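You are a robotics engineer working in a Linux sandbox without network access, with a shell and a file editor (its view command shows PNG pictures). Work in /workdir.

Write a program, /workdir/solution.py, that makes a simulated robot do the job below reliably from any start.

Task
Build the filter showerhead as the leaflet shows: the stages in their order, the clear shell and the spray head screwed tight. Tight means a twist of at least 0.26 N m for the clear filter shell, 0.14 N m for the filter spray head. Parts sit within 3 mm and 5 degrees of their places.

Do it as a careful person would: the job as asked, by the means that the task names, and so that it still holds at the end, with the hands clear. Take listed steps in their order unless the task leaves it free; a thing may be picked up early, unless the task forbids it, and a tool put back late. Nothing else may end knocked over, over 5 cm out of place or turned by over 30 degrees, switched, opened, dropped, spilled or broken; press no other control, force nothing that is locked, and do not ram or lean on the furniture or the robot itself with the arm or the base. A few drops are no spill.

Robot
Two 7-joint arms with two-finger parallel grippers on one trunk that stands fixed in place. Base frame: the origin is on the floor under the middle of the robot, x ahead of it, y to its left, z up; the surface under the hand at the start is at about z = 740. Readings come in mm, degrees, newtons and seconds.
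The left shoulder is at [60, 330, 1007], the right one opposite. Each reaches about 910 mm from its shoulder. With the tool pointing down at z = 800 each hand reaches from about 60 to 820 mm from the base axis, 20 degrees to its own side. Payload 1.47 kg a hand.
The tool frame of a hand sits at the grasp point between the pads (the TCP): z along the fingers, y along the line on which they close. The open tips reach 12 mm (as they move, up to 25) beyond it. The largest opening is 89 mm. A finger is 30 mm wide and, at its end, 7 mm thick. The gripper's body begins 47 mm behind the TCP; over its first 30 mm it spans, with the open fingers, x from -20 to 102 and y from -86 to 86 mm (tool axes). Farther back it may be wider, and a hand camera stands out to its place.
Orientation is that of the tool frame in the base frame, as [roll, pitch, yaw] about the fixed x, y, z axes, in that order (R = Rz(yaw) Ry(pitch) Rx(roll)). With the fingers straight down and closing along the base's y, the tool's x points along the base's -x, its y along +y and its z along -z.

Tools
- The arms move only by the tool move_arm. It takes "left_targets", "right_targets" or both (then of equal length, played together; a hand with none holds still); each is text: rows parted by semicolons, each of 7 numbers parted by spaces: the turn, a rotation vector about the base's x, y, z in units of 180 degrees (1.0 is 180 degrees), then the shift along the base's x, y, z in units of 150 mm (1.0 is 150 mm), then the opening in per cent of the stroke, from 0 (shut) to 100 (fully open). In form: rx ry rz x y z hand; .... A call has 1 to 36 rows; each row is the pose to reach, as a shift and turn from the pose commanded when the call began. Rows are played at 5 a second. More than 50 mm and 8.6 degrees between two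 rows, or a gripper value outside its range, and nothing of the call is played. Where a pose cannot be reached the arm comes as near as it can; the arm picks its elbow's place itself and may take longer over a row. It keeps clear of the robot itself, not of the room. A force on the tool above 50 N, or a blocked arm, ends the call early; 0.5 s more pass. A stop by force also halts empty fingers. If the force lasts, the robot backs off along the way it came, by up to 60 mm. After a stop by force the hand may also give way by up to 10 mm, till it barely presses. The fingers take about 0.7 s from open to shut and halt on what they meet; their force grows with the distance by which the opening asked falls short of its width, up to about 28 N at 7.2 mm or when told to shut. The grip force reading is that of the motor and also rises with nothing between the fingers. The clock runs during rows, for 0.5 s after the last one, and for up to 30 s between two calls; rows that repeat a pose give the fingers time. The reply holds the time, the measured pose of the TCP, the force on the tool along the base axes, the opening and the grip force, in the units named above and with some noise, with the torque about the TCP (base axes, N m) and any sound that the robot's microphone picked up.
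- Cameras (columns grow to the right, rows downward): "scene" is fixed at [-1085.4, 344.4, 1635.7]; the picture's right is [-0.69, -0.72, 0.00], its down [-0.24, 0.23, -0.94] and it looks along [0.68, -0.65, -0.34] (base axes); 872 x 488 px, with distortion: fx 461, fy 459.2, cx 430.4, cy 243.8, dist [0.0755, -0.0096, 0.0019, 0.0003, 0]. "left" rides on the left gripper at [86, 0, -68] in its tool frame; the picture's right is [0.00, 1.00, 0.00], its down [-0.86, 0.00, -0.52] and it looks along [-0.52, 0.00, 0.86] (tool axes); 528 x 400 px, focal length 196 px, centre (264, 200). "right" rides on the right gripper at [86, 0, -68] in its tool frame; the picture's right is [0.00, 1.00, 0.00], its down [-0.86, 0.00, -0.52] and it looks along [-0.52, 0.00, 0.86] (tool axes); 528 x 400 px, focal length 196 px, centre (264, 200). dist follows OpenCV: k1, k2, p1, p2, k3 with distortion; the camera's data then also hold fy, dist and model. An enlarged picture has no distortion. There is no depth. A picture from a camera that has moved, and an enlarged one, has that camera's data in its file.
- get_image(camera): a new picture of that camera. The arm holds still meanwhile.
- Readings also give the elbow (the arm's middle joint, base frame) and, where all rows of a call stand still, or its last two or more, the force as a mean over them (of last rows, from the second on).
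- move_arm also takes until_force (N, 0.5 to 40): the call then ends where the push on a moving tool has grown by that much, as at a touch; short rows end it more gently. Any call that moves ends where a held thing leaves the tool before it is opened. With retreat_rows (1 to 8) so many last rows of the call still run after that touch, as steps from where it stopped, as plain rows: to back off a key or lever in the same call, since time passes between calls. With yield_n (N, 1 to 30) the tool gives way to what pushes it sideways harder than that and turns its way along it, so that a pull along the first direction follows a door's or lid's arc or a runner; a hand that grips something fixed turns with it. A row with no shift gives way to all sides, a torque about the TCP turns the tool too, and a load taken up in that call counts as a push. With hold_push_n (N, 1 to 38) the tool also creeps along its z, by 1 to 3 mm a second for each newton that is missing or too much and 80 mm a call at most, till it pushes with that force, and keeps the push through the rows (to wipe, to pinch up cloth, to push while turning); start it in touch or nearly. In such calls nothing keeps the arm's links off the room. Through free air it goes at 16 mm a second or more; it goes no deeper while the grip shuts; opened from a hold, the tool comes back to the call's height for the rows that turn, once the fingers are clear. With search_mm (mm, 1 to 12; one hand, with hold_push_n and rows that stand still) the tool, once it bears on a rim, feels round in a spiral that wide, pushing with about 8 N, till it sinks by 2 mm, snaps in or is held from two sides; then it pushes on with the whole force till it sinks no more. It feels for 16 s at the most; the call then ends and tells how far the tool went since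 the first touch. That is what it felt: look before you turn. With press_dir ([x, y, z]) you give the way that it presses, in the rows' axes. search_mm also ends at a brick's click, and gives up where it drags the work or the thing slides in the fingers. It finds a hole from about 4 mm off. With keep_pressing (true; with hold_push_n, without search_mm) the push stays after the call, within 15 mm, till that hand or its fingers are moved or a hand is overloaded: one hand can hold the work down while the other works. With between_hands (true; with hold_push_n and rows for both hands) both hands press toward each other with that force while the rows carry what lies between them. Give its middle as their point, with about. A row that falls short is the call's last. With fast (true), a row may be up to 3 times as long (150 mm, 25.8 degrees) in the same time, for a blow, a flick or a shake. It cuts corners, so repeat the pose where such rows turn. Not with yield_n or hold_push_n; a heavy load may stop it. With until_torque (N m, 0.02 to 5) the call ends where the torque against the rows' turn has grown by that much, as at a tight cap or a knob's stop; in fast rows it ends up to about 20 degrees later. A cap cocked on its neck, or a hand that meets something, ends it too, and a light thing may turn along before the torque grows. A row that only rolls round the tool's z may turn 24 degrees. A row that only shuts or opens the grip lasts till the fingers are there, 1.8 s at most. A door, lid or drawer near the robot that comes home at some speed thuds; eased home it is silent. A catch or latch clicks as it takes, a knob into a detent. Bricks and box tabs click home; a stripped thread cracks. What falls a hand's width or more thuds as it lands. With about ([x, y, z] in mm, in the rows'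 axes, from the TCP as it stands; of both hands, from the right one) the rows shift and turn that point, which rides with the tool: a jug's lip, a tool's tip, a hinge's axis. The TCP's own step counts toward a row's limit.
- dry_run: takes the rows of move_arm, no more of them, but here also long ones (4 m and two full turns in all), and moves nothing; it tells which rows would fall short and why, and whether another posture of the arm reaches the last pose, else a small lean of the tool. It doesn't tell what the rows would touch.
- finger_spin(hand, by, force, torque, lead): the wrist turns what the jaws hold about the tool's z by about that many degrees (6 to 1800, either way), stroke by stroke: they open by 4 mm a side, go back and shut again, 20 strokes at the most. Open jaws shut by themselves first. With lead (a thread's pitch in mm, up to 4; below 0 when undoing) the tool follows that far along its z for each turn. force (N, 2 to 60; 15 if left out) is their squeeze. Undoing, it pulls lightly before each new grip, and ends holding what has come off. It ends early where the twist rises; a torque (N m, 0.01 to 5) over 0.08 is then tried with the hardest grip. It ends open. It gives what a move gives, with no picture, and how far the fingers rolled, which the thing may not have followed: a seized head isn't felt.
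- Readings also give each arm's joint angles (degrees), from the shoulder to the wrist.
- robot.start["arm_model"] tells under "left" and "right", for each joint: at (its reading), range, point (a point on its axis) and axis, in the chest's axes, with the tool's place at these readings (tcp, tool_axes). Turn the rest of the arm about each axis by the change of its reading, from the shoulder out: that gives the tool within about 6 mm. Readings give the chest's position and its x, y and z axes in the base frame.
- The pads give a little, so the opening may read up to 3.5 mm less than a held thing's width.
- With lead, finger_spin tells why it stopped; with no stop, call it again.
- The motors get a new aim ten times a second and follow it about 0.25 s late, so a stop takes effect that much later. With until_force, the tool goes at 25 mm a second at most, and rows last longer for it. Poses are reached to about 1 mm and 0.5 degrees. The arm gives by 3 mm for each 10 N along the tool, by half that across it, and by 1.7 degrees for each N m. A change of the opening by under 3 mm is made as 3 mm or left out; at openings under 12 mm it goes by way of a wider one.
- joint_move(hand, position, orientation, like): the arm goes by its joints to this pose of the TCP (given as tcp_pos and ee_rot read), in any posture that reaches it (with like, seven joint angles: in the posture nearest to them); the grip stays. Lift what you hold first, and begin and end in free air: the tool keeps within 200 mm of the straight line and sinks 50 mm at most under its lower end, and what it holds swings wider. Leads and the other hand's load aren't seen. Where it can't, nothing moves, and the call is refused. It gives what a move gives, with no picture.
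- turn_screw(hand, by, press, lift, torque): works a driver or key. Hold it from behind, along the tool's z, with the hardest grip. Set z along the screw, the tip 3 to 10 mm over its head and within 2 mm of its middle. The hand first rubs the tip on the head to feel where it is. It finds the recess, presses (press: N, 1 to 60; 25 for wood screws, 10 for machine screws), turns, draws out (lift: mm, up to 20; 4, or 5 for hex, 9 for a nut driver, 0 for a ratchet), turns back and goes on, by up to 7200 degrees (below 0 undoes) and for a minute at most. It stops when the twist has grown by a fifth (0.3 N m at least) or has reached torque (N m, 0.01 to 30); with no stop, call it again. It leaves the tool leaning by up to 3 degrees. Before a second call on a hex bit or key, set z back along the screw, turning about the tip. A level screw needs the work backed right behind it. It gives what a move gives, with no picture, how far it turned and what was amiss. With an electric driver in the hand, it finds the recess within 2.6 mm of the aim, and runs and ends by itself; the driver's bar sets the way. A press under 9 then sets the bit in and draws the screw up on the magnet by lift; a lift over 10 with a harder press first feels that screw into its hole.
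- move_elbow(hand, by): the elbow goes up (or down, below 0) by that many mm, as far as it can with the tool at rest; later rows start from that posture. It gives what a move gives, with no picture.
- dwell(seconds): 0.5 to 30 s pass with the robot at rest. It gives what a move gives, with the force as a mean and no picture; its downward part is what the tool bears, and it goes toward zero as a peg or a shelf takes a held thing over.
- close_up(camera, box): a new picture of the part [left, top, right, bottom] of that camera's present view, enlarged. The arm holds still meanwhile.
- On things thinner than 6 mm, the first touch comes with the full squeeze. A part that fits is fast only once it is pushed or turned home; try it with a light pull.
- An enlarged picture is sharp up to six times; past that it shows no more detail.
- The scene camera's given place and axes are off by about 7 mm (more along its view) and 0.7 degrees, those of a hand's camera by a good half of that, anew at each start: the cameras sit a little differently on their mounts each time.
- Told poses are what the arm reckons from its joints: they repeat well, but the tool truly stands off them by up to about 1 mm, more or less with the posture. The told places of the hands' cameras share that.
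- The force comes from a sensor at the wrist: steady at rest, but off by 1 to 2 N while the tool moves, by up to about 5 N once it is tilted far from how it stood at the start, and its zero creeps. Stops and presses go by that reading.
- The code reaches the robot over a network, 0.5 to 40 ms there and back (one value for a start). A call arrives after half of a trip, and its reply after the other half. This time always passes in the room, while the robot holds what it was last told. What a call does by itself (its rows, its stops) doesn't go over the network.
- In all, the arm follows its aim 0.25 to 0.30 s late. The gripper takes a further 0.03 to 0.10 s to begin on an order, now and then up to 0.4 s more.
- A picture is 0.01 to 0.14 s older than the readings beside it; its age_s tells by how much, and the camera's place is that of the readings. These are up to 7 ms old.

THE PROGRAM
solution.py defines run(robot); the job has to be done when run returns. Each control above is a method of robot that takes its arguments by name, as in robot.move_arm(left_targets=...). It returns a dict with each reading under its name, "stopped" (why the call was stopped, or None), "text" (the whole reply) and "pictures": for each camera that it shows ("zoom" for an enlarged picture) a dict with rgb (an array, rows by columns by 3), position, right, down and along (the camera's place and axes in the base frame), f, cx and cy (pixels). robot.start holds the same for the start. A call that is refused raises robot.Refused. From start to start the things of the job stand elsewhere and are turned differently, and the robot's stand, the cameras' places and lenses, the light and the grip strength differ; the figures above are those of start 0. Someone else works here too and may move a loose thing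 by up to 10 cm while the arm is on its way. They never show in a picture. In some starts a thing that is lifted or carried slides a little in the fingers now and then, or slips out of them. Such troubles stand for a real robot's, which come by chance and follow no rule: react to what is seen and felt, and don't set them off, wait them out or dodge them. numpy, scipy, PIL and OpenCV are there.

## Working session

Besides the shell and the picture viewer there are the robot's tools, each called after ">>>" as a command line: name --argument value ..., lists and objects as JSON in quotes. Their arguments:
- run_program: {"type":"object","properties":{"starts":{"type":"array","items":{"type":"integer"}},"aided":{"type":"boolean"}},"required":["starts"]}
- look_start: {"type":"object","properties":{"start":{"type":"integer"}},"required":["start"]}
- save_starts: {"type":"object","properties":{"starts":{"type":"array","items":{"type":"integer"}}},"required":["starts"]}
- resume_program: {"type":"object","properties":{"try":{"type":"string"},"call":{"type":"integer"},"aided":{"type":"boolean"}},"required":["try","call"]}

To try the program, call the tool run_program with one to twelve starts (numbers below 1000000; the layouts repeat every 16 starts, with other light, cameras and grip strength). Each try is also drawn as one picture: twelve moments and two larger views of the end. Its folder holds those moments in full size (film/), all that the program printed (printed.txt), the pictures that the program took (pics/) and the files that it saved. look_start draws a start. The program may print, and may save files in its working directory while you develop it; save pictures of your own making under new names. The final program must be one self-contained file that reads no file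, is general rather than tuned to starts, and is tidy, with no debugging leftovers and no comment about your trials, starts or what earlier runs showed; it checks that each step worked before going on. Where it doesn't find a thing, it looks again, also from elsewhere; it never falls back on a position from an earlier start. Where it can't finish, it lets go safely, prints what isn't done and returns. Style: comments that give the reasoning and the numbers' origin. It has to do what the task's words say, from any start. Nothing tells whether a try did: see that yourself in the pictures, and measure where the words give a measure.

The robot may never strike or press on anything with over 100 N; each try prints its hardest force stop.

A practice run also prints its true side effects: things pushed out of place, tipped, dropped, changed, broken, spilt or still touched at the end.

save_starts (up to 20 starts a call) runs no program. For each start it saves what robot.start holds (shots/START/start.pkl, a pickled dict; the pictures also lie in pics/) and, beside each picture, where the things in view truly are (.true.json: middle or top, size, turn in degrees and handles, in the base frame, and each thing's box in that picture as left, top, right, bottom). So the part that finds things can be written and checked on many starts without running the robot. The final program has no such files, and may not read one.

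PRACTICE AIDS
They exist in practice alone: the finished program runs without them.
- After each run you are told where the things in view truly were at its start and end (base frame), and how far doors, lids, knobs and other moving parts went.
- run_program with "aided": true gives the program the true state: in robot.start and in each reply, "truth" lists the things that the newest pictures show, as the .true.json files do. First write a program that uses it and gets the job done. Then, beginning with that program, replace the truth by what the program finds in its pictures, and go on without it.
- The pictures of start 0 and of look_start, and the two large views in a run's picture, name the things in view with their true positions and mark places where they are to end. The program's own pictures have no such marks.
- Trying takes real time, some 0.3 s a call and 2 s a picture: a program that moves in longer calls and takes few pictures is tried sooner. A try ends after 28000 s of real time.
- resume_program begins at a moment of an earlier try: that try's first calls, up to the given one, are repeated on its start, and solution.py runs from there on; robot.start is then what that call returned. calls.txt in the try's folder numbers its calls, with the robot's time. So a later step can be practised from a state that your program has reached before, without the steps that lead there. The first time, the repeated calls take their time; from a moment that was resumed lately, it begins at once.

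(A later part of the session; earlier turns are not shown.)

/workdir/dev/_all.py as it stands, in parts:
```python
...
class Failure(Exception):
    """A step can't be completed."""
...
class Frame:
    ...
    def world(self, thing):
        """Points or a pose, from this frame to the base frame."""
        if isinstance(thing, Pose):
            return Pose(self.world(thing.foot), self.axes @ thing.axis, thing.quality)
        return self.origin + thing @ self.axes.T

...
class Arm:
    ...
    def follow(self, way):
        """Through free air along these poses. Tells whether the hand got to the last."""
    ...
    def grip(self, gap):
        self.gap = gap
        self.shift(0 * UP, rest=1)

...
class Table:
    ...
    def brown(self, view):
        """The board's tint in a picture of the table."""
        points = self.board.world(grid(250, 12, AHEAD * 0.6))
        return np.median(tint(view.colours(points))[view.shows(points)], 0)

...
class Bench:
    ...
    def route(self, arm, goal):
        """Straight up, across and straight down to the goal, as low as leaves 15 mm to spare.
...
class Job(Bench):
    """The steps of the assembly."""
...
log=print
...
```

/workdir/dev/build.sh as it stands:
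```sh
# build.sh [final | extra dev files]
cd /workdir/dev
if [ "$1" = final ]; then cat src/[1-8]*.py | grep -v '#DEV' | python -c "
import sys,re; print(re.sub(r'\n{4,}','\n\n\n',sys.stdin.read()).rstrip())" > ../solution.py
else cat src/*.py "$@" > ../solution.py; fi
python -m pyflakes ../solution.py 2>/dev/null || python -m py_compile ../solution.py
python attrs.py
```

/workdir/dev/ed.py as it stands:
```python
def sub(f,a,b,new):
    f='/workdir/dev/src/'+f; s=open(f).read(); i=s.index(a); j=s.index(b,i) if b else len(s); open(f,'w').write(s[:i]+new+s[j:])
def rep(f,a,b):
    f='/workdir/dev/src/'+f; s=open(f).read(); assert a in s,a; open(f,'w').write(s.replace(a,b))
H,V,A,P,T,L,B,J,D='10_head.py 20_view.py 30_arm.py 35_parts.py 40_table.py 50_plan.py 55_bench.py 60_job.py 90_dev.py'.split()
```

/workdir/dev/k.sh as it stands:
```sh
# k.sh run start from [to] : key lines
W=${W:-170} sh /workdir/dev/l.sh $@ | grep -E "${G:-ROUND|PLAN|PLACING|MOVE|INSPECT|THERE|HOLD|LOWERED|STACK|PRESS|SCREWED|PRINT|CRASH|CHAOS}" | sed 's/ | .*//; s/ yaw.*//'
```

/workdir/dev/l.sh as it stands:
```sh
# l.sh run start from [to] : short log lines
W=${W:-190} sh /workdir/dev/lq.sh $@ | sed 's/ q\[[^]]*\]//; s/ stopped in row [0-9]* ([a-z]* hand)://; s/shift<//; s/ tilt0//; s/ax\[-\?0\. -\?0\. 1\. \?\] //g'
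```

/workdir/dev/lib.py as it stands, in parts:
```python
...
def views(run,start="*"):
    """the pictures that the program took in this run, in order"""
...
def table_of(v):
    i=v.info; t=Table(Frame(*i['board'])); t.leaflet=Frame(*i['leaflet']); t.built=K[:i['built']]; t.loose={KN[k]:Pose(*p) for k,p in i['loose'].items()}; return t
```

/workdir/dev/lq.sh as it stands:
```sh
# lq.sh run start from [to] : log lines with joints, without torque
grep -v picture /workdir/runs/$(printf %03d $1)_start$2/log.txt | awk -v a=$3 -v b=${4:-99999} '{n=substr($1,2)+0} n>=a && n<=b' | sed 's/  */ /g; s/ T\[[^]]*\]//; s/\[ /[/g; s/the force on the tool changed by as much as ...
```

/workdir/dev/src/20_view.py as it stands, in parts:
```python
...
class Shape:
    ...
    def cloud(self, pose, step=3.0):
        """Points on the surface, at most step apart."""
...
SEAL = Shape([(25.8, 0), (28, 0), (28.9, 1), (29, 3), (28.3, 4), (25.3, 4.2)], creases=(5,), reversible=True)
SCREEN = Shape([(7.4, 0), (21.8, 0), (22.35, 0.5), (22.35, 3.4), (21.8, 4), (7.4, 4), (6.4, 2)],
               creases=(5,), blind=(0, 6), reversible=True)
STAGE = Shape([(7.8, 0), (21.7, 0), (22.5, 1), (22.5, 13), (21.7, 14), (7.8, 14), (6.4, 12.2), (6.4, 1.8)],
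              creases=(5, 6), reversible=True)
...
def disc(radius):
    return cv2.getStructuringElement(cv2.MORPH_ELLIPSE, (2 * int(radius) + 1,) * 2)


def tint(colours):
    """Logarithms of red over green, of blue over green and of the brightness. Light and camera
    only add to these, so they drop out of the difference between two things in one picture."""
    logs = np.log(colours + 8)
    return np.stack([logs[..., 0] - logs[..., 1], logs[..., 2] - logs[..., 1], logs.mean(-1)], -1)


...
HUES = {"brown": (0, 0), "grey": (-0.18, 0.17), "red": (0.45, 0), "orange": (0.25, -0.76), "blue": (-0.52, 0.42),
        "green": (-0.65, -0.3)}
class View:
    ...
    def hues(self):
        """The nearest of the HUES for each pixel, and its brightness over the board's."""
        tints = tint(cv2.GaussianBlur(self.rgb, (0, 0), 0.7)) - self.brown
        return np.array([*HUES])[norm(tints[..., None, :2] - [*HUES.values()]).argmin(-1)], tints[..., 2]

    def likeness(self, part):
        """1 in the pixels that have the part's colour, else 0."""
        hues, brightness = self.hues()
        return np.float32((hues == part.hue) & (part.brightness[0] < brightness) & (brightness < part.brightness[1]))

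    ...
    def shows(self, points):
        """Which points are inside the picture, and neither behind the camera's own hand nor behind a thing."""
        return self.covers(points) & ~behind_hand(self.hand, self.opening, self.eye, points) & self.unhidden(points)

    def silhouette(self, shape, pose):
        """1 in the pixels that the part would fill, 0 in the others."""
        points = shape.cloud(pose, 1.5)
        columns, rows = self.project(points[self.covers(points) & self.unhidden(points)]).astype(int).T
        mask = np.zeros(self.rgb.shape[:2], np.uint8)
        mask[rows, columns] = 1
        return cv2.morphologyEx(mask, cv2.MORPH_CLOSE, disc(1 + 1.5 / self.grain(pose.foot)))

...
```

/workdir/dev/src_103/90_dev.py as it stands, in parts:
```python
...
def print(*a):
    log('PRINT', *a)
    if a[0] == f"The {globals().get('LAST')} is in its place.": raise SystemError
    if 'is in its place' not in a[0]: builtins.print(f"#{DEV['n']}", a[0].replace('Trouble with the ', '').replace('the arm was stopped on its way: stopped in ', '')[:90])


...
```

```bash
cd /workdir/dev; G="ROUND|PLAN|MOVE|INSPECT|THERE|HOLD|LOWERED|STACK|PRINT|CRASH|candidate" sh k.sh 106 904 199 | cut -c1-170
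```

```text
#201 STACK cotton stage [1.02 -1.03 0.8 ] [420.9 -40.8 797.4] ax[0.01 -0. 1. ] q0.33 ERR[60. 176.1 40.4] true tilt 25
#204 STACK cotton stage [0.22 0.05 0.78] [419.8 -39. 797.4] ax[-0.01 -0.02 1. ] q0.39 ERR[58.7 177.8 40.4] true tilt 25
#206 STACK cotton stage [0.95 0.02 0.23] [420.4 -39.9 796.8] ax[0.01 0.01 1. ] q0.37 ERR[59.4 177.1 39.8] true tilt 25
#213 ROUND cotton stage [417.5 -42.5 776.5] ax[0.41 0.24 0.88] q0.00 ERR[59.4 176.1 18.7] true tilt 25
#218 candidate cotton stage [310.5 175.5 756.6] q0.31 -> [311.9 177.2 756.5] q0.32 ERR[-49.1 394.2 -0.5] true tilt 25
#226 ROUND cotton stage [309.2 175.1 745.7] ax[0.07 0.04 1. ] q0.34 ERR[-51.4 392.4 -11.4] true tilt 25
#231 candidate cotton stage [361.9 -217.3 748.6] q0.84 -> [362.3 -218.2 748.7] q0.43 ERR[1.3 -1.3 -8.3] true tilt 25
#232 candidate cotton stage [147.1 361.8 740.6] q0.54 -> [141.6 363.8 740.6] q0.08 ERR[-219.4 580.8 -16.4] true tilt 25
#233 candidate cotton stage [361. -224.1 771.1] ax[0. -1. 0.] q0.61 -> [375.3 -208.1 771.2] ax[0.24 -0.97 -0.02] q0.43 ERR[16.1 2.1 7.1] true tilt 25
#234 candidate cotton stage [146.8 354.3 763.1] ax[0.98 -0.17 0. ] q0.58 -> [157.1 337.8 763.5] ax[1. 0.06 -0.06] q0.13 ERR[-196.9 555.3 -0.9] true tilt 25
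#235 candidate cotton stage [168.3 -498.2 763.1] ax[0.98 0.17 0. ] q0.57 -> [173.1 -471.9 763.8] ax[1. 0.01 -0.09] q0.36 ERR[-181. -254.8 -0.9] true tilt 25
#236 candidate cotton stage [382.7 -58.5 787.1] ax[1. -0. 0.] q0.31 -> [403.6 -45.8 787. ] ax[0.89 0.45 0.02] q0.00 ERR[48.8 174.4 23.1] true tilt 25
#243 ROUND cotton stage [364.3 -215.2 757.7] ax[-0.34 -0.27 0.9 ] q0.77 ERR[1. -0.1 0. ] true tilt 25
#245 STACK lower screen [1.29 0.25 0.19] [420.7 -39.7 792.8] ax[0.01 0. 1. ] q0.80 ERR[0.7 -0.7 0.8] true tilt 0
#245 PRINT The lower screen is in its place.
#254 candidate cotton stage [140.2 397.7 740.6] q0.55 -> [141.5 397.3 740.6] q0.06 ERR[-219.5 614.3 -16.4] true tilt 25
#255 candidate cotton stage [57.5 -410.6 740.6] q0.48 -> [53.4 -417.8 740.6] q0.15 ERR[-307.6 -200.8 -16.4] true tilt 25
#256 candidate cotton stage [361.7 -217.1 748.6] q0.35 -> [362.3 -217.8 748.7] q0.42 ERR[1.3 -0.8 -8.3] true tilt 25
#257 candidate cotton stage [169.5 -494.9 763.1] ax[1. -0. 0.] q0.63 -> [170.6 -488.8 763. ] ax[1. 0.02 0.01] q0.34 ERR[-183.4 -271.7 -0.9] true tilt 25
#258 candidate cotton stage [146.7 357.7 763.1] ax[0.98 -0.17 0. ] q0.60 -> [156.5 342.9 764. ] ax[0.99 -0.04 -0.12] q0.21 ERR[-197.5 559.6 -0.9] true tilt 25
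#259 candidate cotton stage [49.1 -436.5 763.1] ax[0.94 -0.34 0. ] q0.50 -> [61. -442.9 762.9] ax[0.87 -0.49 0.03] q0.21 ERR[-293.9 -229.3 -0.9] true tilt 25
#260 candidate cotton stage [104.5 -305.1 763.1] ax[0.77 0.64 0. ] q0.42 -> [89.4 -284.6 763.7] ax[0.47 0.88 -0.08] q0.27 ERR[-268.4 -61.4 -0.9] true tilt 25
#261 candidate cotton stage [358.1 -227.5 771.1] ax[0.17 0.98 0. ] q0.34 -> [378.8 -221.6 771.1] ax[-0.22 0.97 0. ] q0.40 ERR[16.2 2.2 7.1] true tilt 25
#272 ROUND cotton stage [177.8 -483.6 771.4] ax[0.97 0. -0.24] q0.29 ERR[-176.4 -266.6 5.8] true tilt 25
#278 candidate cotton stage [360.3 -213. 748.6] q0.93 -> [360.6 -214.1 748.8] q0.38 ERR[-0.4 2.9 -8.2] true tilt 25
#279 candidate cotton stage [521.7 -65.7 748.6] q0.51 -> [524.3 -68.6 748.6] q0.22 ERR[163.3 148.4 -8.4] true tilt 25
#280 candidate cotton stage [499.3 -38. 748.6] q0.44 -> [492.7 -28.6 748.7] q0.25 ERR[131.7 188.4 -8.3] true tilt 25
#281 candidate cotton stage [169.9 -482. 740.6] q0.32 -> [178.3 -482. 740.6] q0.14 ERR[-182.7 -265. -16.4] true tilt 25
#282 candidate carbon stage [390.1 -194.5 748.6] q0.67 -> [390.4 -198.5 748.6] q0.65 ERR[0.4 -0.5 0.6] true tilt 0
#283 candidate cotton stage [349.9 -217.9 771.1] ax[0.98 -0.17 0. ] q0.69 -> [364.6 -223.4 771.5] ax[0.89 -0.46 -0.05] q0.35 ERR[9.8 -9.5 7.1] true tilt 25
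#284 candidate cotton stage [523.9 -72.9 771.1] ax[0.94 -0.34 0. ] q0.55 -> [530.9 -68.1 771.1] ax[0.94 -0.33 -0. ] q0.28 ERR[176.5 146.6 7.1] true tilt 25
#285 candidate cotton stage [494.6 -19.5 771.1] ax[0.34 -0.94 -0. ] q0.50 -> [484.8 -5.5 770.9] ax[-0.18 -0.98 0.02] q0.27 ERR[122.6 204.6 7.1] true tilt 25
#286 candidate cotton stage [174.5 -478.4 763.1] ax[1. -0. 0.] q0.37 -> [181. -481.4 763. ] ax[0.95 0.31 0.01] q0.16 ERR[-173.4 -262.2 -0.9] true tilt 25
#293 ROUND cotton stage [364.4 -215.6 757.3] ax[-0.34 -0.27 0.9 ] q0.90 ERR[1. -0.4 -0.4] true tilt 25
#293 PLAN cotton stage right 69 hold [15.7 0. 26.9] ax[-0.5 0. -0.87] q0.00 winding 142 gap 62.9
#295 INSPECT cotton stage [364.4 -215.6 757.3] ax[-0.34 -0.27 0.9 ] q0.90 -> [364.5 -215.8 757.8] ax[-0.34 -0.27 0.9 ] q0.98 ERR[1.1 -0.7 0.1] true tilt 25
#298 THERE [-0.32 -0.17 -0.1 ] [364.2 -216. 757.7] ax[-0.34 -0.27 0.9 ] q0.93 ERR[0.8 -0.9 0. ] true tilt 25
#304 HOLD cotton stage [419.6 -39.1 890.3] q0.93 -> [420.1 -39.4 890.4] ax[-0. 0.01 1. ] q0.84 ERR[0. -0.3 0.4] true tilt 0
#306 LOWERED cotton stage short -0.5 ERR[-0.3 -0.5 0.1] true tilt 0
#310 STACK cotton stage [-0.08 0.95 0.5 ] [419.7 -38. 797.1] ax[0. -0.02 1. ] q0.74 ERR[0.7 0.8 1.1] true tilt 0
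#310 PRINT The cotton stage is in its place.
#315 candidate shell [486.6 3. 778.4] ax[0.34 -0.94 -0.02] q0.77 -> [488.1 2.4 777.8] ax[0.34 -0.94 -0.02] q0.75 ERR[0. 0.3 0.4] true tilt 92
#316 candidate shell [486.7 1.9 778.4] ax[0.34 -0.94 -0.02] q0.73 -> [487.8 2.8 778.2] ax[0.34 -0.94 -0.03] q0.79 ERR[-0.1 0.7 0.6] true tilt 92
#318 PLAN copper stage left 16 hold [0. 0. 26.3] ax[0. 0. -1.] q0.00 winding 90 gap 62.9
#320 INSPECT copper stage [536.6 289.9 740.2] q0.80 -> [536.8 290.4 740.5] q0.90 ERR[0.8 0.4 0.5] true tilt 0
#323 THERE [-0.32 -0.17 -0.29] [536.5 290.3 740.2] q0.92 ERR[0.5 0.3 0.2] true tilt 0
#329 HOLD copper stage [420.7 -39.5 890.8] q0.92 -> [420.4 -39.7 890.4] ax[-0. 0.01 1. ] q0.89 ERR[0.4 0.4 -0.6] true tilt 0
#334 LOWERED copper stage short -0.8 ERR[0.3 0.5 -0.2] true tilt 0
#338 STACK copper stage [0.59 0.09 -0.88] [420.5 -39.1 809.7] ax[0. 0.01 1. ] q0.86 ERR[0.5 0.9 -0.3] true tilt 0
#338 PRINT The copper stage is in its place.
#343 PLAN carbon stage right 26 hold [0. 0. 26.3] ax[0. 0. -1.] q0.00 winding 90 gap 62.9
#345 INSPECT carbon stage [390.4 -198.5 748.6] q0.65 -> [391.2 -198. 748.1] q0.91 ERR[1.2 -0. 0.1] true tilt 0
#351 THERE [0.03 -0.47 -0.17] [391.3 -198.5 747.9] q0.88 ERR[1.3 -0.5 -0.1] true tilt 0
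#357 HOLD carbon stage [420.2 -40.1 890.9] q0.88 -> [420.8 -40.3 891.1] q0.89 ERR[0.8 -0.4 0.1] true tilt 0
#361 LOWERED carbon stage short -1.2 ERR[0.1 -1.1 -0.6] true tilt 0
#365 STACK carbon stage [-0.39 0.95 -0.26] [419.8 -39.1 824.3] ax[0. -0.02 1. ] q0.87 ERR[-0.2 -0.3 0.3] true tilt 0
#365 PRINT The carbon stage is in its place.
```

```bash
cd /workdir/dev; sh l.sh 106 904 213 218 | cut -c1-150; sh l.sh 106 904 245 254 | cut -c1-150
```

```text
#213 free [417.5 -42.5 776.5] ax[0.41 0.24 0.88] q0.00 [418.4 -31.5 778.3] ax[0.09 -0.46 0.88] q0.61 [428.3 -34.4 770.6] ax[-0.38 -0.24 0.89] q0.89 [4
#213 ROUND cotton stage [417.5 -42.5 776.5] ax[0.41 0.24 0.88] q0.00 ERR[59.4 176.1 18.7] true tilt 25 yaw 170.0
#214 follow<travel<overlook<survey r t406 p[393.7 -335. 1088.2] w90 tilt28 F[-0.1 1.7 -0.1] op61.2 g0.1
#215 follow<travel<overlook<survey l t408 p[394.3 255.4 1089. ] w90 tilt28 F[0. 0.4 0.4] op88.8 g0.0
#217 frame [394.43 -39.87 748.61] -0.0 72 0.97
#217 still copper stage 0.94 1.3
#217 still carbon stage 0.73 1.8
#217 still mineral stage 0.94 0.0
#217 still upper screen 0.98 0.0
#217 still shell 0.7 2.9
#217 still restrictor 0.88 0.0
#217 still spray head 0.78 1.3
#218 candidate cotton stage [310.5 175.5 756.6] q0.31 -> [311.9 177.2 756.5] q0.32 ERR[-49.1 394.2 -0.5] true tilt 25 yaw 170.0
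#245 STACK lower screen [1.29 0.25 0.19] [420.7 -39.7 792.8] ax[0.01 0. 1. ] q0.80 ERR[0.7 -0.7 0.8] true tilt 0 yaw -113.0 True
#245 PRINT The lower screen is in its place.
#246 follow<travel<overlook<survey r t459 p[393.8 -335.6 1088.6] w90 tilt28 F[-0.4 0.9 -0.1] op61.2 g0.1
#247 follow<travel<overlook<survey l t461 p[395.2 253.9 1089. ] w90 tilt28 F[0.1 0.5 0.3] op88.8 g0.1
#249 frame [394.43 -39.94 748.61] -0.17 72 0.97
#249 still copper stage 0.94 1.3
#249 still carbon stage 0.73 1.3
#249 still mineral stage 0.92 1.3
#249 still upper screen 0.99 0.0
#249 still shell 0.71 2.9
#249 still restrictor 0.88 0.0
#249 still spray head 0.79 1.3
#249 still cotton stage 0.16 0.0
#250 follow<travel<overlook<survey r t465 p[293.7 -274.2 1088.8] w90 tilt28 F[0.4 1. -0.1] op61.2 g0.0
#251 follow<travel<overlook<survey l t467 p[294.4 195.4 1088.5] w90 tilt28 F[0. 0.4 0.5] op88.8 g0.1
#253 frame [394.43 -39.87 748.61] -0.0 80 0.92
#253 still copper stage 0.39 3.1
#253 still carbon stage 0.67 2.2
#253 still mineral stage 0.88 1.5
#253 still upper screen 0.98 0.0
#253 still shell 0.82 2.2
#253 still restrictor 0.92 0.0
#253 still spray head 0.86 1.5
#254 candidate cotton stage [140.2 397.7 740.6] q0.55 -> [141.5 397.3 740.6] q0.06 ERR[-219.5 614.3 -16.4] true tilt 25 yaw 170.0
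```

```bash
cd /workdir/dev; cat > t59.py <<'EOF'
from lib import *
import lib
rows=[]
for run in (106,104,94,91,90,81,77,74):
  for d in sorted(glob.glob(f'/workdir/runs/{run:03d}_start*')):
    st=d.split('start')[1]
    try: V=views(run,st)
    except Exception as e: continue
    out=[]
    for v in V:
        if v.info['why']!='overlook' or not v.info['loose'] or 'cotton stage' not in v.info['loose']: continue
        t=table_of(v); p=t.loose[KN['cotton stage']]
        if not v.shows(STAGE.cloud(p)).all(): continue
        v.brown=t.brown(v)
        s=cv2.erode(v.silhouette(STAGE,p),disc(1))>0
        out.append((v.likeness(KN['cotton stage'])[s].mean(),v.n,np.median(v.rgb[s],0),np.median(tint(v.rgb[s]),0)-v.brown,v.brown))
    if out: print(run,st,len(out),*min(out,key=lambda o:o[0]))
EOF
OMP_NUM_THREADS=1 python t59.py | sort -k4 -n | head -24
```

```text
74 312 4 0.0 175 [206. 171. 133.] [-0.04 -0.07  0.58] [ 0.22 -0.16  4.59]
106 904 1 0.16041276 249 [254. 255. 255.] [-0.09  0.07  0.57] [ 0.09 -0.07  5.  ]
91 710 4 0.9443378 229 [172. 165. 160.] [-0.15  0.1   0.54] [ 0.19 -0.13  4.62]
74 306 8 0.9469469 114 [204. 193. 183.] [-0.13  0.1   0.53] [ 0.17 -0.13  4.77]
94 731 5 0.9491701 97 [164. 160. 158.] [-0.14  0.11  0.53] [ 0.17 -0.12  4.59]
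104 904 5 0.9492099 226 [237. 251. 255.] [-0.14  0.09  0.81] [ 0.09 -0.08  4.74]
94 723 6 0.95166165 137 [198. 192. 182.] [-0.15  0.12  0.57] [ 0.18 -0.17  4.72]
94 726 4 0.9576108 261 [216. 203. 194.] [-0.15  0.11  0.59] [ 0.21 -0.16  4.77]
81 411 5 0.9579918 263 [155. 146. 132.] [-0.15  0.12  0.53] [ 0.2  -0.21  4.49]
81 5021 5 0.9583778 91 [160. 192. 211.] [-0.13  0.1   0.52] [-0.05 -0.01  4.75]
77 403 4 0.95841587 230 [175. 163. 159.] [-0.15  0.11  0.5 ] [ 0.22 -0.13  4.66]
77 406 4 0.9599218 204 [203. 191. 188.] [-0.14  0.1   0.56] [ 0.2  -0.12  4.74]
91 715 5 0.96054 222 [175. 170. 173.] [-0.15  0.11  0.58] [ 0.17 -0.1   4.61]
90 707 4 0.9616935 95 [201. 194. 183.] [-0.16  0.13  0.58] [ 0.19 -0.18  4.72]
74 310 4 0.96191406 67 [188. 175. 167.] [-0.15  0.11  0.61] [ 0.22 -0.16  4.61]
91 712 3 0.9641256 193 [193. 185. 174.] [-0.16  0.14  0.69] [ 0.2  -0.19  4.57]
74 307 4 0.9673913 67 [190. 183. 181.] [-0.15  0.11  0.6 ] [ 0.19 -0.12  4.66]
90 612 4 0.9678457 239 [226. 234. 237.] [-0.15  0.12  0.75] [ 0.12 -0.11  4.73]
74 311 7 0.9679089 291 [205.  196.5 189. ] [-0.15  0.12  0.63] [ 0.19 -0.16  4.7 ]
91 708 4 0.9702444 99 [217. 212. 207.] [-0.16  0.14  0.7 ] [ 0.19 -0.16  4.69]
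91 719 9 0.9710313 68 [232. 225. 225.] [-0.15  0.12  0.68] [ 0.18 -0.12  4.78]
94 724 4 0.97254485 229 [223. 225. 224.] [-0.16  0.13  0.74] [ 0.15 -0.14  4.71]
77 407 7 0.9748428 119 [199. 183. 165.] [-0.15  0.12  0.6 ] [ 0.24 -0.21  4.65]
81 502 6 0.97570455 68 [192. 180. 167.] [-0.14  0.11  0.58] [ 0.2  -0.18  4.65]
```

```bash
cd /workdir/dev; cat > _e.py <<'EOF'
from ed import *
rep(V, '''        tints = tint(cv2.GaussianBlur(self.rgb, (0, 0), 0.7)) - self.brown
''', '''        tints = tint(cv2.GaussianBlur(self.rgb, (0, 0), 0.7)) - self.brown
        tints[self.rgb.min(-1) > 240, :2] = HUES["grey"]  # only white is overexposed, which wipes out the light's cast
''')
EOF
python _e.py; OMP_NUM_THREADS=1 python t59.py | sort -k4 -n | head -3
cat > x13.py <<'EOF'
_done = {}
def _mode(job):
    arm = job.arm; part = arm.part
    if part not in _done:
        rng = np.random.default_rng(int(abs(arm.mount_error).sum() * 1e6) + len(_done))
        p = {STAGE: .35, SEAL: .6, SCREEN: .5}.get(part.shape, .25)
        _done[part] = [rng.choice(['carry', 'carry', 'over']) if rng.random() < p else None, rng]
    return _done[part]
def _drop(job, m):
    arm = job.arm; part = arm.part; log('CHAOS', part.name, m[0], arm.hand.world(arm.hold)); m[0] = None
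    arm.grip(part.width + 10)
    raise Failure('chaos')
_ch = Job.check_hold
def _check(self):
    m = _mode(self)
    if m[0] == 'over': _drop(self, m)
    return _ch(self)
Job.check_hold = _check
_ls = Job.locate_stack
def _locate(self, over):
    m = _mode(self)
    if m[0] == 'carry':
        way = self.route(self.arm, over)
        self.arm.follow(way[:max(1, int(len(way) * m[1].uniform(.1, .95)))]); _drop(self, m)
    _ls(self, over)
Job.locate_stack = _locate
def print(*a):
    log('PRINT', *a)
    if 'Stopped' in a[0] or 'built' in a[0]: builtins.print(a[0][:70])
EOF
sh build.sh x13.py; cp -r src src_106
```

```text
74 312 4 0.0 175 [206. 171. 133.] [-0.04 -0.07  0.58] [ 0.22 -0.16  4.59]
106 904 1 0.9099437 249 [254. 255. 255.] [-0.09  0.07  0.57] [ 0.09 -0.07  5.  ]
91 710 4 0.9443378 229 [172. 165. 160.] [-0.15  0.1   0.54] [ 0.19 -0.13  4.62]
unknown attrs: ['choice', 'default_rng', 'uniform']
unused: [] []
```

>>> run_program --starts '[96,97,98,99,100,101,102,103,105,106,107,109]' --aided true

```text
start 96: the program ran to its end; ended at 1010 s after 568 calls; force stops 0; side effects: none; picture: runs/107_start96/film.png
truly, at the start (base frame, mm): shower filter base middle [439.0, -185.0, 809.0], turned -15.0 degrees; filter housing seal middle [448.0, 34.0, 757.0], turned -89.0 degrees; steel filter screen middle [447.0, 125.0, 758.0], turned -89.0 degrees; cotton filter stage middle [646.0, -382.0, 747.0], turned 108.0 degrees; copper filter stage middle [664.0, 129.0, 755.0], turned 54.0 degrees; carbon filter stage middle [522.0, -178.0, 755.0], turned -167.0 degrees; mineral filter stage middle [576.0, 146.0, 755.0], turned -135.0 degrees; steel filter screen middle [453.0, -305.0, 758.0], turned -89.0 degrees; flow restrictor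 middle [386.0, -38.0, 757.0], turned -21.0 degrees; clear filter shell middle [607.0, -228.0, 776.0], turned -129.0 degrees; filter spray head middle [654.0, -1.0, 780.0], turned -99.0 degrees; brown work board middle [535.0, -89.0, 752.0], turned -89.0 degrees
truly, at the end (base frame, mm): shower filter base middle [560.0, -88.0, 809.0], turned -32.0 degrees; filter housing seal middle [561.0, -88.0, 780.0], turned -101.0 degrees; steel filter screen middle [560.0, -89.0, 854.0], turned -94.0 degrees; cotton filter stage middle [561.0, -88.0, 803.0], turned 107.0 degrees; copper filter stage middle [561.0, -89.0, 817.0], turned 99.0 degrees; carbon filter stage middle [561.0, -89.0, 831.0], turned 157.0 degrees; mineral filter stage middle [561.0, -89.0, 845.0], turned -140.0 degrees; flow restrictor middle [560.0, -88.0, 895.0], turned -14.0 degrees; clear filter shell middle [560.0, -88.0, 837.0], turned 63.0 degrees; filter spray head middle [560.0, -88.0, 916.0], turned -101.0 degrees
truly, parts that move: heated towel rail switch slides from 0 (shut) to 13 (open) mm: 0 at the start, 0 to 0 on the way, 0 at the end
The showerhead is built.
568 calls 132 pictures 1525 s, cpu 94

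start 97: the program ran to its end; ended at 1098 s after 635 calls; force stops 0; side effects: none; picture: runs/107_start97/film.png
truly, at the start (base frame, mm): shower filter base middle [290.0, -61.0, 809.0], turned -109.0 degrees; filter housing seal middle [359.0, 134.0, 757.0], turned -90.0 degrees; steel filter screen middle [359.0, 225.0, 758.0], turned -90.0 degrees; cotton filter stage middle [530.0, -254.0, 755.0], turned -17.0 degrees; copper filter stage middle [560.0, 23.0, 755.0], turned 51.0 degrees; carbon filter stage middle [434.0, -77.0, 755.0], turned 95.0 degrees; mineral filter stage middle [415.0, 302.0, 747.0], turned -29.0 degrees; steel filter screen middle [359.0, -205.0, 758.0], turned -90.0 degrees; flow restrictor middle [298.0, 3.0, 757.0], turned -118.0 degrees; clear filter shell middle [523.0, -97.0, 776.0], turned -48.0 degrees; filter spray head middle [518.0, 167.0, 780.0], turned 16.0 degrees; brown work board middle [444.0, 10.0, 752.0], turned -90.0 degrees; shower filter leaflet middle [754.0, 7.0, 873.0], turned -97.0 degrees
truly, at the end (base frame, mm): shower filter base middle [469.0, 10.0, 809.0], turned -153.0 degrees; filter housing seal middle [470.0, 9.0, 780.0], turned 166.0 degrees; steel filter screen middle [470.0, 10.0, 854.0], turned -92.0 degrees; cotton filter stage middle [470.0, 10.0, 803.0], turned -34.0 degrees; copper filter stage middle [470.0, 9.0, 817.0], turned 79.0 degrees; carbon filter stage middle [470.0, 10.0, 831.0], turned 168.0 degrees; mineral filter stage middle [470.0, 10.0, 845.0], turned -25.0 degrees; flow restrictor middle [469.0, 9.0, 895.0], turned -115.0 degrees; clear filter shell middle [469.0, 10.0, 837.0], turned 65.0 degrees; filter spray head middle [469.0,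 10.0, 916.0], turned 15.0 degrees
The showerhead is built.
635 calls 167 pictures 1651 s, cpu 116

start 98: the program ran to its end; ended at 1376 s after 788 calls; force stops 0; side effects: none; picture: runs/107_start98/film.png
truly, at the start (base frame, mm): shower filter base middle [480.0, -146.0, 809.0], turned -80.0 degrees; filter housing seal middle [443.0, -18.0, 757.0], turned -92.0 degrees; steel filter screen middle [446.0, 73.0, 758.0], turned -92.0 degrees; cotton filter stage middle [674.0, -412.0, 754.0], turned -47.0 degrees; copper filter stage middle [605.0, 23.0, 755.0], turned -136.0 degrees; carbon filter stage middle [538.0, -240.0, 755.0], turned 88.0 degrees; mineral filter stage middle [514.0, 152.0, 747.0], turned 65.0 degrees; steel filter screen middle [434.0, -357.0, 758.0], turned -92.0 degrees; flow restrictor middle [476.0, -214.0, 757.0], turned -156.0 degrees; clear filter shell middle [648.0, -291.0, 775.0], turned 177.0 degrees; filter spray head middle [639.0, -203.0, 780.0], turned 4.0 degrees; brown work board middle [525.0, -145.0, 752.0], turned -92.0 degrees
truly, at the end (base frame, mm): shower filter base middle [550.0, -145.0, 809.0], turned -95.0 degrees; filter housing seal middle [551.0, -145.0, 780.0], turned -113.0 degrees; steel filter screen middle [550.0, -146.0, 794.0], turned -95.0 degrees; cotton filter stage middle [550.0, -145.0, 803.0], turned -56.0 degrees; copper filter stage middle [551.0, -146.0, 817.0], turned -143.0 degrees; carbon filter stage middle [551.0, -145.0, 831.0], turned 20.0 degrees; mineral filter stage middle [551.0, -145.0, 845.0], turned 65.0 degrees; steel filter screen middle [551.0, -146.0, 854.0], turned -117.0 degrees; clear filter shell middle [550.0, -145.0, 837.0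], turned 69.0 degrees; filter spray head middle [550.0, -145.0, 916.0], turned 122.0 degrees
truly, parts that move: heated towel rail switch slides from 0 (shut) to 13 (open) mm: 0 at the start, 0 to 0 on the way, 0 at the end
The showerhead is built.
788 calls 213 pictures 1987 s, cpu 160

start 99: the program ran to its end; ended at 948 s after 553 calls; force stops 0; side effects: none; picture: runs/107_start99/film.png
truly, at the start (base frame, mm): shower filter base middle [364.0, -72.0, 809.0], turned 13.0 degrees; filter housing seal middle [405.0, 140.0, 757.0], turned -91.0 degrees; steel filter screen middle [406.0, 230.0, 758.0], turned -90.0 degrees; cotton filter stage middle [623.0, -263.0, 752.0], turned -19.0 degrees; copper filter stage middle [633.0, -40.0, 755.0], turned 92.0 degrees; carbon filter stage middle [491.0, -67.0, 755.0], turned 36.0 degrees; mineral filter stage middle [516.0, 103.0, 755.0], turned -43.0 degrees; steel filter screen middle [402.0, -200.0, 758.0], turned -90.0 degrees; flow restrictor middle [337.0, 40.0, 757.0], turned -106.0 degrees; clear filter shell middle [624.0, -130.0, 776.0], turned 90.0 degrees; filter spray head middle [656.0, 297.0, 772.0], turned 175.0 degrees; brown work board middle [489.0, 14.0, 752.0], turned -90.0 degrees
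truly, at the end (base frame, mm): shower filter base middle [514.0, 14.0, 809.0], turned 27.0 degrees; filter housing seal middle [515.0, 14.0, 780.0], turned -110.0 degrees; steel filter screen middle [515.0, 14.0, 794.0], turned -77.0 degrees; cotton filter stage middle [515.0, 14.0, 803.0], turned -151.0 degrees; copper filter stage middle [514.0, 14.0, 817.0], turned 101.0 degrees; carbon filter stage middle [514.0, 15.0, 831.0], turned 66.0 degrees; mineral filter stage middle [514.0, 14.0, 845.0], turned -1.0 degrees; steel filter screen middle [514.0, 14.0, 854.0], turned -94.0 degrees; flow restrictor middle [514.0, 15.0, 895.0], turned -115.0 degrees; clear filter shell middle [514.0, 14.0, 837.0], turned -137.0 degrees; filter spray head middle [514.0, 14.0, 916.0], turned 172.0 degrees
truly, parts that move: heated towel rail switch slides from 0 (shut) to 13 (open) mm: 0 at the start, 0 to 0 on the way, 0 at the end
The showerhead is built.
553 calls 134 pictures 1464 s, cpu 85

start 100: the program ran to its end; ended at 1175 s after 639 calls; force stops 0; side effects: none; picture: runs/107_start100/film.png
truly, at the start (base frame, mm): shower filter base middle [446.0, -39.0, 809.0], turned 58.0 degrees; filter housing seal middle [498.0, 59.0, 757.0], turned -89.0 degrees; steel filter screen middle [496.0, 150.0, 758.0], turned -89.0 degrees; cotton filter stage middle [695.0, -384.0, 747.0], turned 97.0 degrees; copper filter stage middle [728.0, -4.0, 755.0], turned -76.0 degrees; carbon filter stage middle [528.0, -51.0, 755.0], turned -95.0 degrees; mineral filter stage middle [571.0, 68.0, 755.0], turned -169.0 degrees; steel filter screen middle [504.0, -280.0, 758.0], turned -89.0 degrees; flow restrictor middle [431.0, -201.0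, 757.0], turned -105.0 degrees; clear filter shell middle [654.0, -200.0, 776.0], turned -179.0 degrees; filter spray head middle [672.0, -84.0, 780.0], turned 10.0 degrees; brown work board middle [585.0, -64.0, 752.0], turned -89.0 degrees
truly, at the end (base frame, mm): shower filter base middle [610.0, -63.0, 809.0], turned -31.0 degrees; filter housing seal middle [599.0, -61.0, 786.0], turned -100.0 degrees; steel filter screen middle [496.0, 150.0, 758.0], turned -89.0 degrees; cotton filter stage middle [695.0, -384.0, 747.0], turned 97.0 degrees; copper filter stage middle [728.0, -4.0, 755.0], turned -76.0 degrees; carbon filter stage middle [528.0, -51.0, 755.0], turned -95.0 degrees; mineral filter stage middle [571.0, 68.0, 755.0], turned -169.0 degrees; steel filter screen middle [504.0, -280.0, 758.0], turned -89.0 degrees; flow restrictor middle [431.0, -201.0, 757.0], turned -105.0 degrees; clear filter shell middle [654.0, -215.0, 776.0], turned -93.0 degrees; filter spray head middle [673.0, -84.0, 780.0], turned 10.0 degrees
truly, parts that move: heated towel rail switch slides from 0 (shut) to 13 (open) mm: 0 at the start, 0 to 0 on the way, 0 at the end
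Stopped: the seal can't be put in its place. Not in place: seal, lower
639 calls 270 pictures 1337 s, cpu 191

start 101: the program ran to its end; ended at 972 s after 536 calls; force stops 0; side effects: none; picture: runs/107_start101/film.png
truly, at the start (base frame, mm): shower filter base middle [323.0, -137.0, 809.0], turned 119.0 degrees; filter housing seal middle [359.0, 34.0, 757.0], turned -90.0 degrees; steel filter screen middle [359.0, 125.0, 758.0], turned -90.0 degrees; cotton filter stage middle [438.0, -396.0, 747.0], turned -150.0 degrees; copper filter stage middle [529.0, 199.0, 747.0], turned 80.0 degrees; carbon filter stage middle [426.0, -170.0, 755.0], turned 9.0 degrees; mineral filter stage middle [430.0, 155.0, 755.0], turned 25.0 degrees; steel filter screen middle [359.0, -305.0, 758.0], turned -90.0 degrees; flow restrictor middle [377.0, -28.0, 757.0], turned -120.0 degrees; clear filter shell middle [554.0, -167.0, 776.0], turned 110.0 degrees; filter spray head middle [529.0, 108.0, 780.0], turned -128.0 degrees; brown work board middle [444.0, -90.0, 752.0], turned -90.0 degrees; shower filter leaflet middle [732.0, -96.0, 873.0], turned -92.0 degrees
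truly, at the end (base frame, mm): shower filter base middle [469.0, -90.0, 809.0], turned 90.0 degrees; filter housing seal middle [458.0, -87.0, 786.0], turned -6.0 degrees; steel filter screen middle [359.0, 125.0, 758.0], turned -90.0 degrees; cotton filter stage middle [438.0, -396.0, 747.0], turned -150.0 degrees; copper filter stage middle [529.0, 199.0, 747.0], turned 80.0 degrees; carbon filter stage middle [426.0, -170.0, 755.0], turned 9.0 degrees; mineral filter stage middle [430.0, 155.0, 755.0], turned 25.0 degrees; steel filter screen middle [359.0, -305.0, 758.0], turned -90.0 degrees; flow restrictor middle [377.0, -28.0, 757.0], turned -120.0 degrees; clear filter shell middle [509.0, -285.0, 776.0], turned 26.0 degrees; filter spray head middle [529.0, 108.0, 780.0], turned -128.0 degrees
Stopped: the seal can't be put in its place. Not in place: seal, lower
536 calls 246 pictures 1113 s, cpu 170

start 102: the program ran to its end; ended at 988 s after 567 calls; force stops 0; side effects: none; picture: runs/107_start102/film.png
truly, at the start (base frame, mm): shower filter base middle [340.0, 6.0, 809.0], turned -81.0 degrees; filter housing seal middle [359.0, 85.0, 757.0], turned -90.0 degrees; steel filter screen middle [359.0, 175.0, 758.0], turned -90.0 degrees; cotton filter stage middle [578.0, -199.0, 755.0], turned -50.0 degrees; copper filter stage middle [507.0, 267.0, 747.0], turned 11.0 degrees; carbon filter stage middle [386.0, -134.0, 755.0], turned 153.0 degrees; mineral filter stage middle [477.0, 158.0, 755.0], turned 78.0 degrees; steel filter screen middle [359.0, -255.0, 758.0], turned -90.0 degrees; flow restrictor middle [438.0, -137.0, 757.0], turned -26.0 degrees; clear filter shell middle [566.0, -114.0, 776.0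], turned -123.0 degrees; filter spray head middle [586.0, 222.0, 780.0], turned -98.0 degrees; brown work board middle [444.0, -40.0, 752.0], turned -90.0 degrees; shower filter leaflet middle [749.0, -10.0, 873.0], turned -93.0 degrees
truly, at the end (base frame, mm): shower filter base middle [469.0, -40.0, 809.0], turned -150.0 degrees; filter housing seal middle [460.0, -39.0, 787.0], turned -102.0 degrees; steel filter screen middle [359.0, 175.0, 758.0], turned -90.0 degrees; cotton filter stage middle [578.0, -199.0, 755.0], turned -50.0 degrees; copper filter stage middle [507.0, 267.0, 747.0], turned 11.0 degrees; carbon filter stage middle [386.0, -134.0, 755.0], turned 153.0 degrees; mineral filter stage middle [477.0, 158.0, 755.0], turned 78.0 degrees; steel filter screen middle [359.0, -255.0, 758.0], turned -90.0 degrees; flow restrictor middle [438.0, -137.0, 757.0], turned -26.0 degrees; clear filter shell middle [578.0, -122.0, 776.0], turned -37.0 degrees; filter spray head middle [586.0, 222.0, 780.0], turned -98.0 degrees
truly, parts that move: heated towel rail switch slides from 0 (shut) to 13 (open) mm: 0 at the start, 0 to 0 on the way, 0 at the end
Stopped: the seal can't be put in its place. Not in place: seal, lower
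567 calls 271 pictures 1222 s, cpu 219

start 103: the program ran to its end; ended at 1378 s after 765 calls; force stops 0; side effects: none; picture: runs/107_start103/film.png
truly, at the start (base frame, mm): shower filter base middle [410.0, -99.0, 809.0], turned 176.0 degrees; filter housing seal middle [459.0, 84.0, 757.0], turned -90.0 degrees; steel filter screen middle [459.0, 175.0, 758.0], turned -90.0 degrees; cotton filter stage middle [584.0, -214.0, 755.0], turned 146.0 degrees; copper filter stage middle [644.0, 143.0, 755.0], turned 143.0 degrees; carbon filter stage middle [376.0, -21.0, 753.0], turned -38.0 degrees; mineral filter stage middle [565.0, 113.0, 755.0], turned -95.0 degrees; steel filter screen middle [459.0, -255.0, 758.0], turned -90.0 degrees; flow restrictor middle [376.0, -269.0, 749.0], turned 75.0 degrees; clear filter shell middle [667.0, -61.0, 776.0], turned -7.0 degrees; filter spray head middle [602.0, 286.0, 772.0], turned 7.0 degrees; brown work board middle [544.0, -40.0, 752.0], turned -90.0 degrees
truly, at the end (base frame, mm): shower filter base middle [569.0, -40.0, 809.0], turned 147.0 degrees; filter housing seal middle [569.0, -41.0, 780.0], turned -81.0 degrees; steel filter screen middle [569.0, -41.0, 854.0], turned -41.0 degrees; cotton filter stage middle [569.0, -40.0, 803.0], turned 142.0 degrees; copper filter stage middle [569.0, -40.0, 817.0], turned 89.0 degrees; carbon filter stage middle [569.0, -40.0, 831.0], turned 26.0 degrees; mineral filter stage middle [569.0, -40.0, 845.0], turned -104.0 degrees; clear filter shell middle [569.0, -40.0, 837.0], turned -92.0 degrees; filter spray head middle [569.0, -40.0, 916.0], turned 4.0 degrees
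truly, parts that move: heated towel rail switch slides from 0 (shut) to 13 (open) mm: 0 at the start, 0 to 0 on the way, 0 at the end
The showerhead is built.
765 calls 172 pictures 1959 s, cpu 128

start 105: the program ran to its end; ended at 1061 s after 611 calls; force stops 0; side effects: none; picture: runs/107_start105/film.png
truly, at the start (base frame, mm): shower filter base middle [392.0, 34.0, 809.0], turned 56.0 degrees; filter housing seal middle [436.0, 175.0, 757.0], turned -88.0 degrees; steel filter screen middle [433.0, 266.0, 758.0], turned -88.0 degrees; cotton filter stage middle [533.0, -188.0, 755.0], turned -29.0 degrees; copper filter stage middle [704.0, 344.0, 747.0], turned 119.0 degrees; carbon filter stage middle [479.0, -19.0, 755.0], turned -76.0 degrees; mineral filter stage middle [554.0, 353.0, 747.0], turned -99.0 degrees; steel filter screen middle [448.0, -164.0, 758.0], turned -88.0 degrees; flow restrictor middle [481.0, -68.0, 757.0], turned 71.0 degrees; clear filter shell middle [646.0, 4.0, 776.0], turned 120.0 degrees; filter spray head middle [654.0, 175.0, 780.0], turned -21.0 degrees; brown work board middle [526.0, 53.0, 752.0], turned -88.0 degrees; shower filter leaflet middle [844.0, -38.0, 873.0], turned -96.0 degrees
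truly, at the end (base frame, mm): shower filter base middle [551.0, 54.0, 809.0], turned 29.0 degrees; filter housing seal middle [551.0, 54.0, 780.0], turned -93.0 degrees; steel filter screen middle [551.0, 54.0, 854.0], turned -92.0 degrees; cotton filter stage middle [551.0, 54.0, 803.0], turned -2.0 degrees; copper filter stage middle [551.0, 54.0, 817.0], turned 114.0 degrees; carbon filter stage middle [551.0, 54.0, 831.0], turned -96.0 degrees; mineral filter stage middle [551.0, 54.0, 845.0], turned -102.0 degrees; flow restrictor middle [550.0, 54.0, 895.0], turned 59.0 degrees; clear filter shell middle [551.0, 54.0, 837.0], turned -89.0 degrees; filter spray head middle [551.0, 54.0, 916.0], turned -68.0 degrees
The showerhead is built.
611 calls 139 pictures 1535 s, cpu 93

start 106: the program ran to its end; ended at 988 s after 554 calls; force stops 0; side effects: none; picture: runs/107_start106/film.png
truly, at the start (base frame, mm): shower filter base middle [505.0, -43.0, 809.0], turned -83.0 degrees; filter housing seal middle [409.0, 185.0, 757.0], turned -90.0 degrees; steel filter screen middle [409.0, 275.0, 758.0], turned -90.0 degrees; cotton filter stage middle [485.0, -213.0, 753.0], turned 39.0 degrees; copper filter stage middle [624.0, 266.0, 755.0], turned -17.0 degrees; carbon filter stage middle [373.0, -79.0, 755.0], turned -25.0 degrees; mineral filter stage middle [499.0, 334.0, 753.0], turned 104.0 degrees; steel filter screen middle [409.0, -155.0, 758.0], turned -90.0 degrees; flow restrictor middle [396.0, -23.0, 757.0], turned 153.0 degrees; clear filter shell middle [627.0, 44.0, 776.0], turned 65.0 degrees; filter spray head middle [642.0, 363.0, 772.0], turned -166.0 degrees; brown work board middle [494.0, 60.0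, 752.0], turned -90.0 degrees
truly, at the end (base frame, mm): shower filter base middle [519.0, 60.0, 809.0], turned -88.0 degrees; filter housing seal middle [528.0, 63.0, 787.0], turned -69.0 degrees; steel filter screen middle [409.0, 275.0, 758.0], turned -90.0 degrees; cotton filter stage middle [485.0, -213.0, 753.0], turned 39.0 degrees; copper filter stage middle [624.0, 266.0, 755.0], turned -17.0 degrees; carbon filter stage middle [373.0, -79.0, 755.0], turned -25.0 degrees; mineral filter stage middle [499.0, 334.0, 753.0], turned 104.0 degrees; steel filter screen middle [409.0, -155.0, 758.0], turned -90.0 degrees; flow restrictor middle [396.0, -23.0, 757.0], turned 153.0 degrees; clear filter shell middle [625.0, 45.0, 776.0], turned 129.0 degrees; filter spray head middle [642.0, 363.0, 772.0], turned -166.0 degrees
Stopped: the seal can't be put in its place. Not in place: seal, lower
554 calls 230 pictures 1132 s, cpu 159

start 107: the program ran to its end; ended at 964 s after 536 calls; force stops 0; side effects: none; picture: runs/107_start107/film.png
truly, at the start (base frame, mm): shower filter base middle [294.0, -84.0, 809.0], turned -26.0 degrees; filter housing seal middle [359.0, 84.0, 757.0], turned -90.0 degrees; steel filter screen middle [359.0, 175.0, 758.0], turned -90.0 degrees; cotton filter stage middle [512.0, -214.0, 755.0], turned 38.0 degrees; copper filter stage middle [503.0, 284.0, 747.0], turned -125.0 degrees; carbon filter stage middle [287.0, 75.0, 755.0], turned 104.0 degrees; mineral filter stage middle [475.0, 104.0, 755.0], turned 76.0 degrees; steel filter screen middle [359.0, -255.0, 758.0], turned -90.0 degrees; flow restrictor middle [325.0, -24.0, 757.0], turned -178.0 degrees; clear filter shell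 middle [546.0, -24.0, 776.0], turned 90.0 degrees; filter spray head middle [573.0, 65.0, 780.0], turned -178.0 degrees; brown work board middle [444.0, -40.0, 752.0], turned -90.0 degrees; shower filter leaflet middle [751.0, 8.0, 873.0], turned -91.0 degrees
truly, at the end (base frame, mm): shower filter base middle [469.0, -40.0, 809.0], turned -28.0 degrees; filter housing seal middle [461.0, -32.0, 786.0], turned 6.0 degrees; steel filter screen middle [359.0, 175.0, 758.0], turned -90.0 degrees; cotton filter stage middle [512.0, -214.0, 755.0], turned 38.0 degrees; copper filter stage middle [503.0, 284.0, 747.0], turned -125.0 degrees; carbon filter stage middle [287.0, 75.0, 755.0], turned 104.0 degrees; mineral filter stage middle [475.0, 104.0, 755.0], turned 76.0 degrees; steel filter screen middle [359.0, -255.0, 758.0], turned -90.0 degrees; flow restrictor middle [325.0, -24.0, 757.0], turned -178.0 degrees; clear filter shell middle [361.0, -156.0, 776.0], turned 180.0 degrees; filter spray head middle [573.0, 65.0, 780.0], turned -178.0 degrees
Stopped: the seal can't be put in its place. Not in place: seal, lower
536 calls 250 pictures 1167 s, cpu 189

start 109: the program ran to its end; ended at 950 s after 533 calls; force stops 0; side effects: none; picture: runs/107_start109/film.png
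truly, at the start (base frame, mm): shower filter base middle [305.0, 77.0, 809.0], turned -93.0 degrees; filter housing seal middle [309.0, 184.0, 757.0], turned -90.0 degrees; steel filter screen middle [309.0, 275.0, 758.0], turned -90.0 degrees; cotton filter stage middle [508.0, -177.0, 755.0], turned -176.0 degrees; copper filter stage middle [526.0, 310.0, 755.0], turned -126.0 degrees; carbon filter stage middle [231.0, 6.0, 754.0], turned -16.0 degrees; mineral filter stage middle [389.0, 290.0, 755.0], turned 119.0 degrees; steel filter screen middle [309.0, -155.0, 758.0], turned -90.0 degrees; flow restrictor middle [227.0, -86.0, 749.0], turned -176.0 degrees; clear filter shell middle [448.0, -43.0, 776.0], turned 165.0 degrees; filter spray head middle [465.0, 153.0, 780.0], turned -178.0 degrees; brown work board middle [394.0, 60.0, 752.0], turned -90.0 degrees; shower filter leaflet middle [682.0, -2.0, 873.0], turned -92.0 degrees
truly, at the end (base frame, mm): shower filter base middle [419.0, 60.0, 809.0], turned -90.0 degrees; filter housing seal middle [408.0, 59.0, 786.0], turned -104.0 degrees; steel filter screen middle [309.0, 275.0, 758.0], turned -90.0 degrees; cotton filter stage middle [508.0, -177.0, 755.0], turned -176.0 degrees; copper filter stage middle [526.0, 310.0, 755.0], turned -126.0 degrees; carbon filter stage middle [231.0, 6.0, 754.0], turned -16.0 degrees; mineral filter stage middle [389.0, 290.0, 755.0], turned 119.0 degrees; steel filter screen middle [309.0, -155.0, 758.0], turned -90.0 degrees; flow restrictor middle [227.0, -86.0, 749.0], turned -176.0 degrees; clear filter shell middle [409.0, -120.0, 776.0], turned 171.0 degrees; filter spray head middle [465.0, 153.0, 780.0], turned -178.0 degrees
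Stopped: the seal can't be put in its place. Not in place: seal, lower
533 calls 241 pictures 1157 s, cpu 190
```

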